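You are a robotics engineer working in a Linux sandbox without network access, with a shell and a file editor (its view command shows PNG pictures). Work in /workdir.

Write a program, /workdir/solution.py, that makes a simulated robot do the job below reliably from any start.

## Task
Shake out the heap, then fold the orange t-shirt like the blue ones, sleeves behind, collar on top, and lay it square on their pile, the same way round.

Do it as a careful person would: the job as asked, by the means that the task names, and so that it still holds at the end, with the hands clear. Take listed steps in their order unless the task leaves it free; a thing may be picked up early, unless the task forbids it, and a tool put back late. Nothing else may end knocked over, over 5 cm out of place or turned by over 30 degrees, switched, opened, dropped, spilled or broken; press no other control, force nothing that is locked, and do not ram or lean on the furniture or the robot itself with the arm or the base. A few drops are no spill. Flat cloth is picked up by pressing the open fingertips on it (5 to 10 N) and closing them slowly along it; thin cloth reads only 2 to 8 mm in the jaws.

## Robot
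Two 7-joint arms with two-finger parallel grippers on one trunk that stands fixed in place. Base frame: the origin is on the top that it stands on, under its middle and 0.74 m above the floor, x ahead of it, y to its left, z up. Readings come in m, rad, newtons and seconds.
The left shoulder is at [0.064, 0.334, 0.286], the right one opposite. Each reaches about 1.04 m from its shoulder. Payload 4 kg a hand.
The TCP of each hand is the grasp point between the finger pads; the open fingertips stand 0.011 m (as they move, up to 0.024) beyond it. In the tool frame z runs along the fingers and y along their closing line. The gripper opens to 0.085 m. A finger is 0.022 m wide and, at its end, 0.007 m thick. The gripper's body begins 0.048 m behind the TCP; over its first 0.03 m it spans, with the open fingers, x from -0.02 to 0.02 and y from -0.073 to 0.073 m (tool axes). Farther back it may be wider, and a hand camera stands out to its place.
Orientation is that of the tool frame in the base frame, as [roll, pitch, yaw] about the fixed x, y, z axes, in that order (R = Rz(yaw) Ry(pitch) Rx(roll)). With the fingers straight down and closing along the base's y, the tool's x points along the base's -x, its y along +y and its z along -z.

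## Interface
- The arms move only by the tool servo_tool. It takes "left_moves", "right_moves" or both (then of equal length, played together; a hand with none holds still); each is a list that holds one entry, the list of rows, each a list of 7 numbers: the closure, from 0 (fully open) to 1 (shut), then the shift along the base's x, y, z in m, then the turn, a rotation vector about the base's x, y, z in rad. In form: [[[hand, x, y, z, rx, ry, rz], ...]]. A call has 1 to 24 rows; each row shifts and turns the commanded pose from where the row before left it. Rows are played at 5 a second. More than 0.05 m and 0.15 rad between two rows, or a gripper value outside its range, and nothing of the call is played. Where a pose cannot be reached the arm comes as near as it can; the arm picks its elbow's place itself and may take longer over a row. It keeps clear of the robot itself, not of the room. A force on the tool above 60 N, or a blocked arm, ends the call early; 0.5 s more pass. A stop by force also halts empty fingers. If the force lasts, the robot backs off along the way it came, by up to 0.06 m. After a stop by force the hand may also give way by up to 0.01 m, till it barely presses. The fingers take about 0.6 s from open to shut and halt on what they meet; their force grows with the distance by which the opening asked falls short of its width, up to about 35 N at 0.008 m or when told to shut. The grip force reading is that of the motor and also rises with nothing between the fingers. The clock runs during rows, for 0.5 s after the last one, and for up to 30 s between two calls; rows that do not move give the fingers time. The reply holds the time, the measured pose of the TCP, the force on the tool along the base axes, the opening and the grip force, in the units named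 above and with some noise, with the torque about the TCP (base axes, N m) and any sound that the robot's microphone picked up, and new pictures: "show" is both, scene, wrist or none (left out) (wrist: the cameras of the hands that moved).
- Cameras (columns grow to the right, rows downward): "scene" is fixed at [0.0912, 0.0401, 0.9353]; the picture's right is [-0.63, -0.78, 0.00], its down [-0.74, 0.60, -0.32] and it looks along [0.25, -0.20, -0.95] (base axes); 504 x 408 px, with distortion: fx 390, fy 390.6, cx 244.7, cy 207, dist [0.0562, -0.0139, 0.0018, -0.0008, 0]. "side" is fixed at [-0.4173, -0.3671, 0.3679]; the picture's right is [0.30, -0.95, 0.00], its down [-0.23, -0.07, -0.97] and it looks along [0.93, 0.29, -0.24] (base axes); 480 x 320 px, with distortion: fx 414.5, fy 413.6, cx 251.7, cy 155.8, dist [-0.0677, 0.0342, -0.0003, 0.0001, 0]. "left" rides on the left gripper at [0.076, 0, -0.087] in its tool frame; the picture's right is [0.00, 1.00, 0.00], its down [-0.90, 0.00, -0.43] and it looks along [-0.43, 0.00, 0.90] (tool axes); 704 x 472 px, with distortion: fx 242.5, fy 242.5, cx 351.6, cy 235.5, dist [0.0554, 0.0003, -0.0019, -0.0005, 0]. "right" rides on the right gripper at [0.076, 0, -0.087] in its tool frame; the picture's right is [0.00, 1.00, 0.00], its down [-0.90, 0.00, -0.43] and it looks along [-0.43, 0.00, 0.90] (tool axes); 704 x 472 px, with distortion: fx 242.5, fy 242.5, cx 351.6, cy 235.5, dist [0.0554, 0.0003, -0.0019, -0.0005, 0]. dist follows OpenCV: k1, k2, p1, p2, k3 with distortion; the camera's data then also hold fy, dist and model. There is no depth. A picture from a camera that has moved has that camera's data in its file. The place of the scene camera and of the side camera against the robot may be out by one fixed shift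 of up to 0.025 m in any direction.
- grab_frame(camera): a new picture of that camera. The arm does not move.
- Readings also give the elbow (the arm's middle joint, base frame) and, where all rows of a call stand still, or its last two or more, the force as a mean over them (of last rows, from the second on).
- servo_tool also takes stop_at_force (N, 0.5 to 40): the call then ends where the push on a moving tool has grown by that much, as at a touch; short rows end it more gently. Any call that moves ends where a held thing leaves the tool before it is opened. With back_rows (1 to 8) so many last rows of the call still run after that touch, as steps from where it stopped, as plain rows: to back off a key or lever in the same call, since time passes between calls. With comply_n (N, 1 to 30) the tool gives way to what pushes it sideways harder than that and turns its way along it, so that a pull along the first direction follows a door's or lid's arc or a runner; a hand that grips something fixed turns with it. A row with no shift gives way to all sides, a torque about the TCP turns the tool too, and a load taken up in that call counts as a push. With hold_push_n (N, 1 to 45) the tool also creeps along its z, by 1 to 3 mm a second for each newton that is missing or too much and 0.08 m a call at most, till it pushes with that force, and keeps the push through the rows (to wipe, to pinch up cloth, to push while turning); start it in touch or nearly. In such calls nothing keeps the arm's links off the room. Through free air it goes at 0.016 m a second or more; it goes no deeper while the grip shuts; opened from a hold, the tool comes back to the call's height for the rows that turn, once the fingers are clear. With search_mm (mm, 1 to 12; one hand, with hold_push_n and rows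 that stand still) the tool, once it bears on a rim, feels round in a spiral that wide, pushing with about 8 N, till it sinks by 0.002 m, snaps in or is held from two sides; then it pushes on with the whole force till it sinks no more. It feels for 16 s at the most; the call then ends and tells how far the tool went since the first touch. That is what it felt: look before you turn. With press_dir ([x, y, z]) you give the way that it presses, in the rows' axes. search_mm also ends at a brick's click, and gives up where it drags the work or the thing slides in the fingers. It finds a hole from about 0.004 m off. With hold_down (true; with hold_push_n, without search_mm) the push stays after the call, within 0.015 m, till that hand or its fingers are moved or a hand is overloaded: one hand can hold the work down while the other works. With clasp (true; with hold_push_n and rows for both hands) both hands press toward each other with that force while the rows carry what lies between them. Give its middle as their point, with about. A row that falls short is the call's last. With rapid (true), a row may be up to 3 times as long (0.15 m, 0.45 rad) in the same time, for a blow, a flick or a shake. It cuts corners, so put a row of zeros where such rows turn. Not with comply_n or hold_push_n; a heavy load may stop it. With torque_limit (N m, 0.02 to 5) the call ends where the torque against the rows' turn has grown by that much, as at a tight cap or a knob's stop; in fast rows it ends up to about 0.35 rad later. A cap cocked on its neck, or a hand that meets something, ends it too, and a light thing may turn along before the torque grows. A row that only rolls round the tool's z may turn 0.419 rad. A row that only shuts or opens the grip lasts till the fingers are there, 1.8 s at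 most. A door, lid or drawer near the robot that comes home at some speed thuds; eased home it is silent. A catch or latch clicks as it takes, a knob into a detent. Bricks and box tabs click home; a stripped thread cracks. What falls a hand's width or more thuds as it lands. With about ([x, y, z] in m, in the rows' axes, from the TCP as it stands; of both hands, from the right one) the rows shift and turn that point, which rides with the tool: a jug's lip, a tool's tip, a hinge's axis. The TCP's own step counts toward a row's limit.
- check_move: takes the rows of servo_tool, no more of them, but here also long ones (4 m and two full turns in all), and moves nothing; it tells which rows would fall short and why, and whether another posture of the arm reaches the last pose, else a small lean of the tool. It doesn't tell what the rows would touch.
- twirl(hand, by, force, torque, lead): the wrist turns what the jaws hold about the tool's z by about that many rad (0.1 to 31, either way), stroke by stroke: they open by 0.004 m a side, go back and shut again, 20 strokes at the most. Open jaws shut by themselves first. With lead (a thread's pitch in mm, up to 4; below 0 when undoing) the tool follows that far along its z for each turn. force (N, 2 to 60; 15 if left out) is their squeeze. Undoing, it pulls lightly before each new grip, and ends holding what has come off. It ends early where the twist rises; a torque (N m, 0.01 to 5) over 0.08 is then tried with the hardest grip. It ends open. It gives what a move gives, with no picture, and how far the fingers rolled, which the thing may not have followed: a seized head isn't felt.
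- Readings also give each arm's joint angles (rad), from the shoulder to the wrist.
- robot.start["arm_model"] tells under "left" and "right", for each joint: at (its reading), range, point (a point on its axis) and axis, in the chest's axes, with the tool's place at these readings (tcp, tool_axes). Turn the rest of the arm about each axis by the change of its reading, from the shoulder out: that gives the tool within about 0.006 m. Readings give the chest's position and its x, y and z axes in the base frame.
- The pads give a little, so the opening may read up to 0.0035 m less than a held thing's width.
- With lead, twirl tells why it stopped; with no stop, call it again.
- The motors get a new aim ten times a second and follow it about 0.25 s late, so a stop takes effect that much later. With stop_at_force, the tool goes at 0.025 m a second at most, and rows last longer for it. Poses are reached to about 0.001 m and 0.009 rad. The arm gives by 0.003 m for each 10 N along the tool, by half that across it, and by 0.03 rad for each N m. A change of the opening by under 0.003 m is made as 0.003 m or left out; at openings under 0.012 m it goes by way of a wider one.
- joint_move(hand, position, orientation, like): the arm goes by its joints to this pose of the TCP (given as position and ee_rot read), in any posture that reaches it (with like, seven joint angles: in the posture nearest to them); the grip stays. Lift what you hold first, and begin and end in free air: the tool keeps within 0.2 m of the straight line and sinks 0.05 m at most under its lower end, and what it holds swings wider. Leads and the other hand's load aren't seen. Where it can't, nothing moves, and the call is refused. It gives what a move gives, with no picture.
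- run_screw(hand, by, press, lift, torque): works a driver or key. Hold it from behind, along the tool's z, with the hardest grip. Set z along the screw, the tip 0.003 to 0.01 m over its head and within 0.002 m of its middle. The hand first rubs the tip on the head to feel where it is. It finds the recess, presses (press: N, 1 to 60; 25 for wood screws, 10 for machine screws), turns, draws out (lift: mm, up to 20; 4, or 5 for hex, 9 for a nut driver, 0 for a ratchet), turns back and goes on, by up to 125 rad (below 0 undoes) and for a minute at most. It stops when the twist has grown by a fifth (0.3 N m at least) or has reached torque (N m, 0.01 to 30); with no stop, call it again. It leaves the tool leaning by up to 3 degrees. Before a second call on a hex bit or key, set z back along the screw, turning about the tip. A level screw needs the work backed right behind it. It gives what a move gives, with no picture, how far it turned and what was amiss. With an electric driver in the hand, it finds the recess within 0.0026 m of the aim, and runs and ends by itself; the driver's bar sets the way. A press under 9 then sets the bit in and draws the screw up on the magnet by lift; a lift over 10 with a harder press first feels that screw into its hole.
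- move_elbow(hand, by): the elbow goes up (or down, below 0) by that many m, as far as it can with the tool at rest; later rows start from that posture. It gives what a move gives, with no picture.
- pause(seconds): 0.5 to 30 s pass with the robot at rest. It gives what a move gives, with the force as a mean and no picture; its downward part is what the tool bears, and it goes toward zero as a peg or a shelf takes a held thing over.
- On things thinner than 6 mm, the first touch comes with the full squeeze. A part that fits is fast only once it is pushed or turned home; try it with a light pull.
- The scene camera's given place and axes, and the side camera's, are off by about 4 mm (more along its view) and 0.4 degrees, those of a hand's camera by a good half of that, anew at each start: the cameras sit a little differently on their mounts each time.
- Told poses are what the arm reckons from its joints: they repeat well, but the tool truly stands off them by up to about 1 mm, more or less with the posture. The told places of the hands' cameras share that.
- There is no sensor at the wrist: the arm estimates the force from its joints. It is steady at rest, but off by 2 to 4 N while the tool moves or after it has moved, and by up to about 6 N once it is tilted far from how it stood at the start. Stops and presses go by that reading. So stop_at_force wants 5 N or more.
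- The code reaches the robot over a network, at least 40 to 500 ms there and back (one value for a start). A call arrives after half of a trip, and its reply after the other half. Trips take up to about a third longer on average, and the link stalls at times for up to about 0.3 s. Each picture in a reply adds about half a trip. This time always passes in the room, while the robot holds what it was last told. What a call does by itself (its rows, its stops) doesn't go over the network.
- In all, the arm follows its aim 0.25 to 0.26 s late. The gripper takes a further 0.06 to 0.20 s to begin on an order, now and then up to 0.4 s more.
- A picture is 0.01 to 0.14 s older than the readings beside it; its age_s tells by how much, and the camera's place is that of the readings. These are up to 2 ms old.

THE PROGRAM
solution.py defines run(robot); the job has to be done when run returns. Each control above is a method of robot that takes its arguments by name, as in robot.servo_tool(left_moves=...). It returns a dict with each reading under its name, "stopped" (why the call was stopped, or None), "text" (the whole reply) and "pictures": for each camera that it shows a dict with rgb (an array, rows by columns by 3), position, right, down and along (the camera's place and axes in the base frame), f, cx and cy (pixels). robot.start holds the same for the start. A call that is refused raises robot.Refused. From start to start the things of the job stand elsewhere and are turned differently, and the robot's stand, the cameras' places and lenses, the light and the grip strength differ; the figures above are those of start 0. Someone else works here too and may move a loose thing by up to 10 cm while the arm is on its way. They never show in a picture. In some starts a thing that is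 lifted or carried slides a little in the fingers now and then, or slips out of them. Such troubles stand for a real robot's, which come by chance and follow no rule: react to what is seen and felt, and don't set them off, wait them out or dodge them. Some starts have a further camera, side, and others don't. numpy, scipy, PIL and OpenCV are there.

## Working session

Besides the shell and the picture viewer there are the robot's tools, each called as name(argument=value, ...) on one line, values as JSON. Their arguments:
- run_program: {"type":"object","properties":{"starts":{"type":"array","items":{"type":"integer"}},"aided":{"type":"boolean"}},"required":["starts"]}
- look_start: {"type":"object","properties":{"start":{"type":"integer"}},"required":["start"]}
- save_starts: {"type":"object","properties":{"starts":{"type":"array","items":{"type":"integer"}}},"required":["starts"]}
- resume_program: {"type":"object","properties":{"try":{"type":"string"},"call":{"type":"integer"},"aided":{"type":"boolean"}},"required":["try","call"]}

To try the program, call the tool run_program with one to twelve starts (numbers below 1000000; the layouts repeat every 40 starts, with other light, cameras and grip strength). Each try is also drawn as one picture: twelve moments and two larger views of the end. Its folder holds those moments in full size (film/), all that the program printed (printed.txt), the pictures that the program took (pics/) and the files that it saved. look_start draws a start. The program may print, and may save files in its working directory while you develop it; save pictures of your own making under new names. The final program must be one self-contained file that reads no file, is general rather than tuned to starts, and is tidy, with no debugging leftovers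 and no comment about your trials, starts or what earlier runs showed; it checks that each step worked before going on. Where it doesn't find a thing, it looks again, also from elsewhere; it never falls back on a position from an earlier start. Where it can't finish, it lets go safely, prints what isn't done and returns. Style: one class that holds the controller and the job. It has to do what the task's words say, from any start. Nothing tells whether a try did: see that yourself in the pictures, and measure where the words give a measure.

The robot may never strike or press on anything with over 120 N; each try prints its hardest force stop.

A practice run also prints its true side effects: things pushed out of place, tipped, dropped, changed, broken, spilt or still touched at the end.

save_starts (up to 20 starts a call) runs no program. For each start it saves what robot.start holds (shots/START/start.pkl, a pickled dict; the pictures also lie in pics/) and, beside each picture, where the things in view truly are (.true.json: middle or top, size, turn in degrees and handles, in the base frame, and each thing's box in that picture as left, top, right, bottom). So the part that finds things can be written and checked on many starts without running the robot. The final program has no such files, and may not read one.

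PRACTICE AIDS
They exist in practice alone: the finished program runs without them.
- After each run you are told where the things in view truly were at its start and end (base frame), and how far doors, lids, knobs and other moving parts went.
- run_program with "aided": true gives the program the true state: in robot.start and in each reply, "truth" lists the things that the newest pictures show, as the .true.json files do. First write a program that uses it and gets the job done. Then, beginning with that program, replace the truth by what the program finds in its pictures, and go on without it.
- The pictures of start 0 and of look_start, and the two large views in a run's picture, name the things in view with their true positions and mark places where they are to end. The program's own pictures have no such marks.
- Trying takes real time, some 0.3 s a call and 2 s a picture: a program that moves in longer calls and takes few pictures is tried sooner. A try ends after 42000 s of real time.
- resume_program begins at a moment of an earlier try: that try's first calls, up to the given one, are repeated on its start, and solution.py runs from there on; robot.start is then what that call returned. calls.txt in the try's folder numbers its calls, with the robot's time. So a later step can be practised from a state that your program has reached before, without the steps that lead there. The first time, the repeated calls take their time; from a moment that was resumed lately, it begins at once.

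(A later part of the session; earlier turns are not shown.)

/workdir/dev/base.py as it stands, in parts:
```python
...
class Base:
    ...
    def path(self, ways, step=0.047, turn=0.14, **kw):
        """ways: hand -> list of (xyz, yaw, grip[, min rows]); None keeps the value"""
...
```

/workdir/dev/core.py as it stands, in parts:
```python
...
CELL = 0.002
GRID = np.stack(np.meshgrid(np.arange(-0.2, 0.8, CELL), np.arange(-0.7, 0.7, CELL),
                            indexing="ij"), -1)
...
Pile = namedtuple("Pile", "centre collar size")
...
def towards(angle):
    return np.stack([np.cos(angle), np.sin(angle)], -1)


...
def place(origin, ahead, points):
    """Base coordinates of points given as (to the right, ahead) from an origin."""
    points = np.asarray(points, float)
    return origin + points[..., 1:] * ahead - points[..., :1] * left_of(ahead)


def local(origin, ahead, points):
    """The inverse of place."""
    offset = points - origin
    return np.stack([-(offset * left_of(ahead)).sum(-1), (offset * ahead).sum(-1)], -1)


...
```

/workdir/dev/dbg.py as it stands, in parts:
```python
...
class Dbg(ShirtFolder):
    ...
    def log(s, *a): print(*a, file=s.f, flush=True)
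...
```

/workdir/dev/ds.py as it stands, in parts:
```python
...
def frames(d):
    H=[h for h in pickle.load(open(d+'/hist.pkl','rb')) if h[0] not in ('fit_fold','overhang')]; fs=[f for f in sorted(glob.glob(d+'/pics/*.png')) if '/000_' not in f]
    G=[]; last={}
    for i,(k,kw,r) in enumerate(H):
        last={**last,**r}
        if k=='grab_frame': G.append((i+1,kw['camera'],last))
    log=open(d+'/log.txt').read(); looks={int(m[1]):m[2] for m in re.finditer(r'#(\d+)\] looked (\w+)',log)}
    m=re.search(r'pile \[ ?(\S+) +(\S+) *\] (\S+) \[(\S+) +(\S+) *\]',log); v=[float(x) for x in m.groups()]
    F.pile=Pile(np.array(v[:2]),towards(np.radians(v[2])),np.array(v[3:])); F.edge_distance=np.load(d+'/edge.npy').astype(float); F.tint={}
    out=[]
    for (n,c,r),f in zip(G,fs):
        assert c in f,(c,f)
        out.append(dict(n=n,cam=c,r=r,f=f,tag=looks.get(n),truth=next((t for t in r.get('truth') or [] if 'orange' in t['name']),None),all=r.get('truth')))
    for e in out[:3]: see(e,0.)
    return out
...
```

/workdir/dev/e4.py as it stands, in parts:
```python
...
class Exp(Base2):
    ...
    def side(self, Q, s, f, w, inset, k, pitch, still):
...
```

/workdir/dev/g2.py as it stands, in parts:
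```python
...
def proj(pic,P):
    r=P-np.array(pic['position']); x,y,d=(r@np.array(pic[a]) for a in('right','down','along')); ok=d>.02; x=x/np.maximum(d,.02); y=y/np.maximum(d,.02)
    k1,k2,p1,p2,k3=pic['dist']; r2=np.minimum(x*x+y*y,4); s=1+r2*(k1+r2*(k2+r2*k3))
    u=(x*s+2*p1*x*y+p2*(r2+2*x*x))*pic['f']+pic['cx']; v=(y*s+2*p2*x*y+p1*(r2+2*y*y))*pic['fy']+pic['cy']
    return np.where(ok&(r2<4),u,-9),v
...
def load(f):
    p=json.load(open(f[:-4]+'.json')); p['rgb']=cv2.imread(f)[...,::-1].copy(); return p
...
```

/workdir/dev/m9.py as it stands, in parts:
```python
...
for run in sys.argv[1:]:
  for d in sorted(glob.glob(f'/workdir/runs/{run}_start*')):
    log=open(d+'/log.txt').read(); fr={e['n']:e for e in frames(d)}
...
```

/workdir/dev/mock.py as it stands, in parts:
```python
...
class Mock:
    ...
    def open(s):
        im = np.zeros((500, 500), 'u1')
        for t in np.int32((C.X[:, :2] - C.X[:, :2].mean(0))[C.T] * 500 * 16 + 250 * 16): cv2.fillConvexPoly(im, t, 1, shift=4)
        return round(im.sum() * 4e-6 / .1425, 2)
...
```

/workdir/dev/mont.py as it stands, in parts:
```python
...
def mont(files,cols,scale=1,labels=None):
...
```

```bash
cd /workdir/dev; cat n1.py; ls ../runs/014_start4018/*.png | xargs -n1 basename | tr '\n' ' '
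```

```text
"""n1.py run starts: last flat lay, and side folds, in shirt axes"""
from ds import *
run=sys.argv[1]; T=[]
for s in sys.argv[2].split(','):
    d=f'/workdir/runs/{run}_start{s}'; fr=frames(d); log=open(d+'/log.txt').read()
    m=list(re.finditer(r'#(\d+)\] looked flat(?:(?!looked).)*?flat \[ ?(\S+) +(\S+) *\] (\S+)[^\n]*\n   is flat True',log,re.S))[0]
    n0=int(m[1]); hem=np.array([float(m[2]),float(m[3])]); ah=towards(np.radians(float(m[4])))
    es=[e for e in fr if e['n']==n0]+list(itertools.takewhile(lambda e:e['tag']=='side',[e for e in fr if e['n']>n0 and e['tag']]))
    if len(es)>4: es=es[:3]+es[-1:]
    row=[]
    for e in es:
        pic=load(e['f']); u,v=np.meshgrid(np.linspace(-.24,.24,432),np.linspace(.46,-.03,441)); Q=place(hem,ah,np.dstack([u,v]))
        uv=np.asarray(proj(pic,np.dstack([Q,np.full(u.shape,.008)]).reshape(-1,3)),'f4').T.copy()
        im=cv2.remap(pic['rgb'],uv[:,0].reshape(u.shape).copy(),uv[:,1].reshape(u.shape).copy(),cv2.INTER_CUBIC)[...,::-1].copy()
        im=np.uint8(np.clip(im+1.2*(im-cv2.GaussianBlur(im.astype('f4'),(0,0),7)),0,255))
        for x in (-.091,.091): cv2.line(im,(int(216+900*x),0),(int(216+900*x),20),(255,255,255),1)
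        if e['truth']:
            for p in e['truth']['own_corners']+[e['truth']['neck']]:
                c=local(hem,ah,np.array(p[:2])); cv2.circle(im,(int(216+900*c[0]),int((.46-c[1])*900)),3,(255,0,0),-1)
        cv2.putText(im,s+' '+e['tag'],(3,16),0,.6,(0,255,255),2); row.append(im)
    T+=row+[0*im]*(4-len(row))
cv2.imwrite('/workdir/v/a.png',mont(T,4,1))
film.png m01_heap.png m02_rope.png m03_flap.png m04_rope.png m05_diam.png m06_sleeves.png m07_flat.png m08_overl.png m09_overrawl.png m10_overr.png m11_overrawr.png m12_overl.png m13_overrawl.png m14_overr.png m15_overrawr.png m16_side.png m17_side.png m18_overl.png m19_overrawl.png m20_overr.png m21_overrawr.png m22_overl.png m23_overrawl.png m24_overr.png m25_overrawr.png m26_side.png m27_shang.png m28_whangl.png m29_whangr.png m30_smid.png m31_wmidl.png m32_wmidr.png m33_sdown.png m34_end.png m35_send.png m36_again.png m37_rope.png m38_flap.png m39_diam.png m40_sleeves.png m41_swap.png m42_flat.png 
```

```bash
cd /workdir/dev; cat > o2.py <<'EOF'
"""o2.py run: strips just before the stack, in their own axes, with the pinches"""
from ds import *
run=sys.argv[1]; T=[]
for d in sorted(glob.glob(f'/workdir/runs/{run}_start*')):
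    fr=frames(d); log=open(d+'/log.txt').read()
    for m in re.finditer(r'#(\d+)\] looked side(?:(?!looked).)*?strip \[ ?(\S+) +(\S+) *\] (\S+)(?:(?!looked).)*?pinched l (\[.*?\]).*? r (\[.*?\])',log,re.S):
        e=[e for e in fr if e['n']==int(m[1])][0]; hem=np.array([float(m[2]),float(m[3])]); ah=towards(np.radians(float(m[4])))
        K=1250; pic=load(e['f']); u,v=np.meshgrid(np.linspace(-.128,.128,320),np.linspace(.46,-.03,612)); Q=place(hem,ah,np.dstack([u,v]))
        uv=np.asarray(proj(pic,np.dstack([Q,np.full(u.shape,.012)]).reshape(-1,3)),'f4').T.copy()
        im=cv2.remap(pic['rgb'],uv[:,0].reshape(u.shape).copy(),uv[:,1].reshape(u.shape).copy(),cv2.INTER_CUBIC)[...,::-1].copy()
        im=np.uint8(np.clip(im*.85+1.5*(im-cv2.GaussianBlur(im.astype('f4'),(0,0),7)),0,255))
        f=lambda p:(int(160+K*local(hem,ah,np.array(p[:2]))[0]),int((.46-local(hem,ah,np.array(p[:2]))[1])*K))
        if e['truth']:
            for p in e['truth']['own_corners']+[e['truth']['neck']]: cv2.circle(im,f(p),4,(255,0,0),-1)
        for k in (5,6): cv2.drawMarker(im,f(eval(m[k])),(0,0,255),0,14,2)
        cv2.putText(im,d[-4:],(3,16),0,.6,(0,255,255),2); T.append(im)
cv2.imwrite('/workdir/v/a.png',mont(T,6,1))
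EOF
python3 o2.py 014
```

```text
(no output)
```

View /workdir/v/a.png

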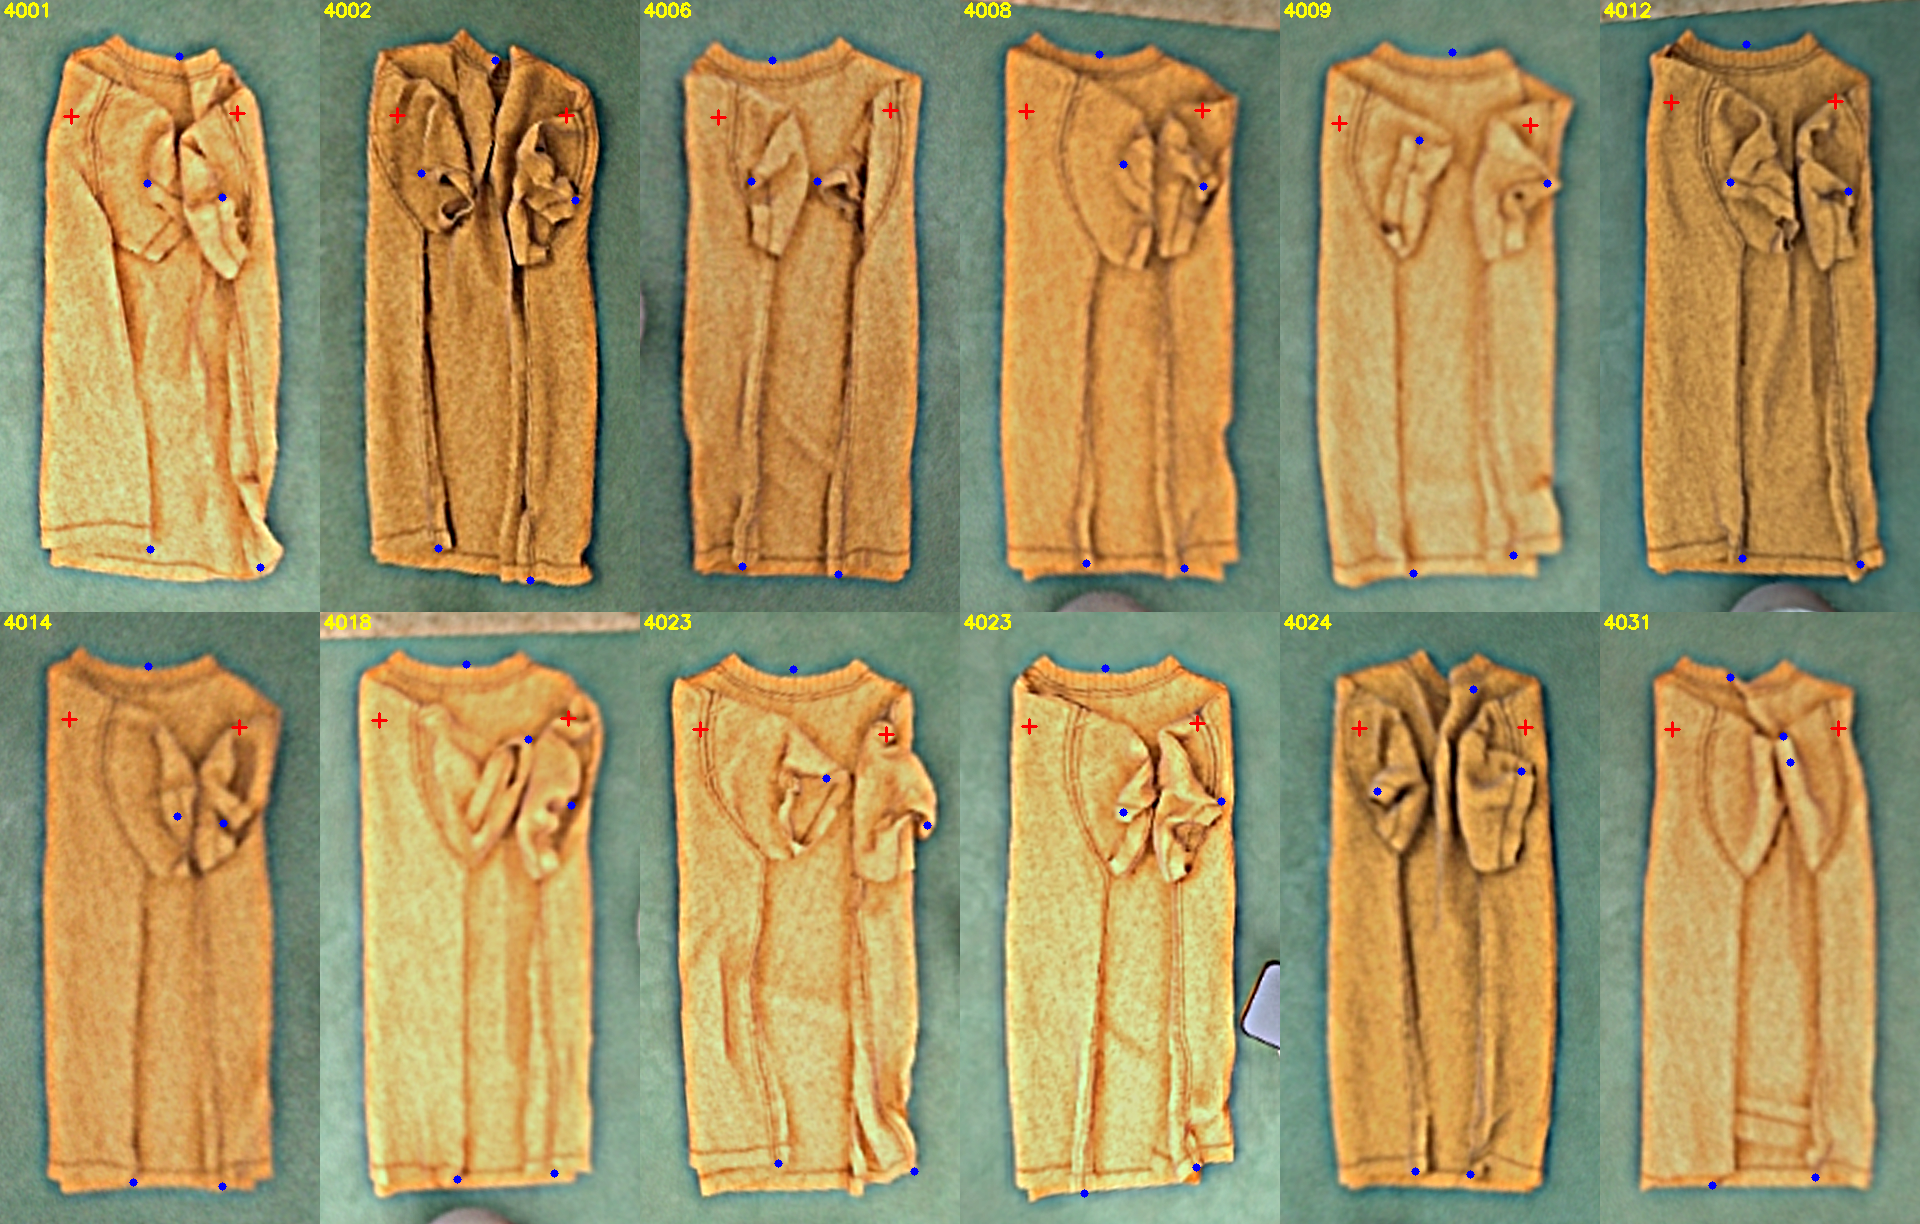

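```bash
cd /workdir/dev; python3 n1.py 014 4002,4024,4031,4001; cd ..; for s in 4002 4024 4031 4001; do echo == $s; grep -E "flat \[|overhang|fold edge|SLIDE" runs/014_start$s/log.txt | cut -c1-200; done
```

```text
== 4002
   flat [ 0.108 -0.028] -4.3 1.0 -0.202 0.185
   overhang left 0.009 hand at [0.058 0.021] m12_overrawl.png
   overhang right 0.011 hand at [0.045 0.307] m14_overrawr.png
   overhang left -0.003 hand at [0.04  0.021] m16_overrawl.png
   overhang right -0.004 hand at [0.023 0.307] m18_overrawr.png
   fold edge 1 [0.089 0.088 0.089 0.086 0.081 0.074 0.075 0.079] other [0.156 0.155 0.155 0.155 0.155 0.155 0.201 0.2  ] pile 0.212
   overhang right 0.005 hand at [-0.052  0.032] m21_overrawr.png
   overhang left 0.009 hand at [-0.041  0.339] m23_overrawl.png
   overhang right -0.003 hand at [-0.042  0.032] m25_overrawr.png
   overhang left -0.001 hand at [-0.023  0.339] m27_overrawl.png
== 4024
   flat [ 0.11  -0.035] -8.3 1.0 -0.188 0.192
   overhang left 0.003 hand at [0.05  0.027] m07_overrawl.png
   overhang right 0.017 hand at [0.047 0.35 ] m09_overrawr.png
   overhang left 0.001 hand at [0.044 0.027] m11_overrawl.png
   overhang right -0.017 hand at [0.013 0.35 ] m13_overrawr.png
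   fold edge 1 [0.099 0.098 0.096 0.093 0.087 0.081 0.073 0.068] other [0.155 0.157 0.16  0.16  0.16  0.169 0.187 0.186] pile 0.074
   overhang right 0.001 hand at [-0.036  0.031] m16_overrawr.png
   overhang left 0.011 hand at [-0.061  0.352] m18_overrawl.png
   overhang right -0.001 hand at [-0.034  0.031] m20_overrawr.png
   overhang left 0.002 hand at [-0.039  0.352] m22_overrawl.png
== 4031
   flat [0.286 0.233] -88.2 1.0 -0.183 0.194
   overhang left 0.011 hand at [0.058 0.017] m10_overrawl.png
   overhang right 0.021 hand at [0.04  0.331] m12_overrawr.png
   overhang left -0.011 hand at [0.036 0.017] m14_overrawl.png
   overhang right -0.015 hand at [-0.002  0.331] m16_overrawr.png
   fold edge 1 [0.098 0.097 0.092 0.086 0.081 0.076 0.069 0.067] other [0.16  0.151 0.136 0.148 0.151 0.164 0.177 0.187] pile -0.011
  SLIDE 10.1 ([[0.07, -0.0], [0.07, 0.42]], ['left', 'right'])
   fold edge 1 [0.076 0.074 0.076 0.078 0.078 0.078 0.075 0.079] other [0.194 0.192 0.191 0.191 0.191 0.196 0.211 0.216] pile 0.005
   overhang left -0.001 hand at [-0.03   0.026] m20_overrawl.png
   overhang right 0.018 hand at [-0.023  0.327] m22_overrawr.png
   overhang left -0.005 hand at [-0.03   0.026] m24_overrawl.png
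   overhang right -0.012 hand at [0.013 0.327] m26_overrawr.png
   overhang left None hand at [0.069 0.357] m29_overrawl.png
   overhang left None hand at [0.053 0.357] m31_overrawl.png
== 4001
   flat [ 0.16  -0.243] 68.7 0.0 -0.177 0.204
   flat [0.225 0.158] -70.2 1.0 -0.186 0.207
   overhang left 0.01 hand at [0.076 0.017] m07_overrawl.png
   overhang right 0.011 hand at [0.031 0.308] m09_overrawr.png
   overhang left -0.005 hand at [0.056 0.017] m11_overrawl.png
   overhang right 0.001 hand at [0.009 0.308] m13_overrawr.png
   fold edge 1 [0.086 0.095 0.1   0.099 0.1   0.098 0.1   0.101] other [0.159 0.157 0.159 0.155 0.16  0.178 0.186 0.177] pile -0.007
  SLIDE 10.5 ([[0.05, -0.0], [0.05, 0.42]], ['left', 'right'])
   fold edge 1 [0.074 0.078 0.079 0.08  0.078 0.077 0.076 0.079] other [0.203 0.197 0.194 0.191 0.187 0.214 0.233 0.224] pile 0.011
   overhang left 0.005 hand at [-0.017  0.031] m17_overrawl.png
   overhang right 0.015 hand at [-0.016  0.329] m19_overrawr.png
   overhang left -0.001 hand at [-0.007  0.031] m21_overrawl.png
   overhang right -0.011 hand at [0.014 0.329] m23_overrawr.png
   overhang left None hand at [0.069 0.345] m26_overrawl.png
   overhang left -0.013 hand at [0.053 0.345] m28_overrawl.png
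```

View /workdir/v/a.png

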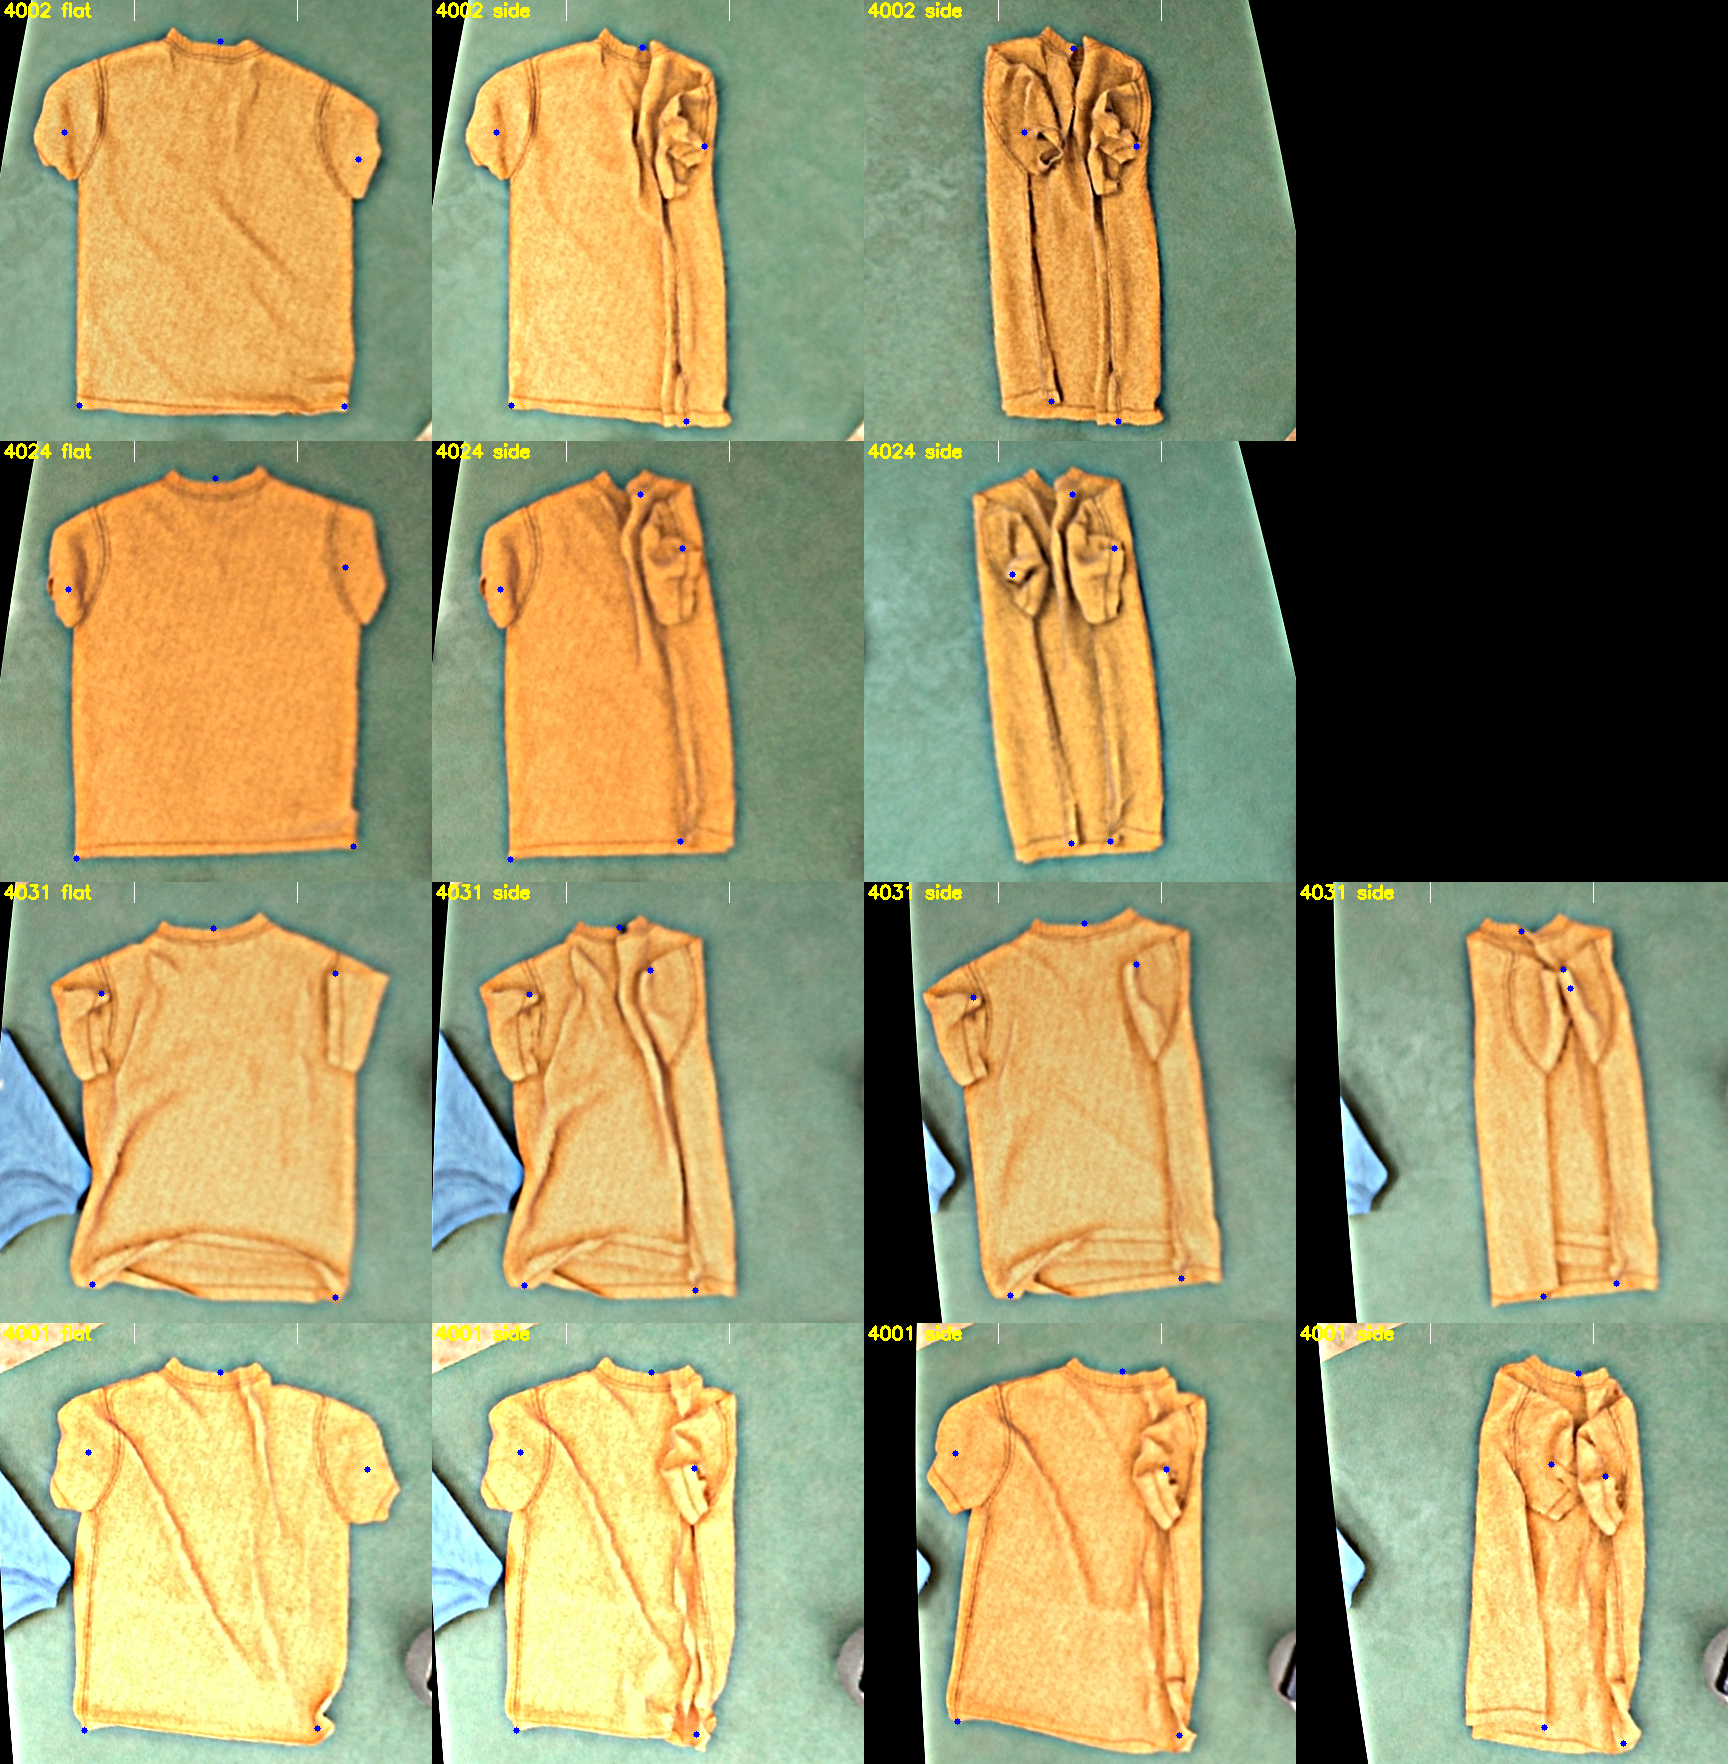

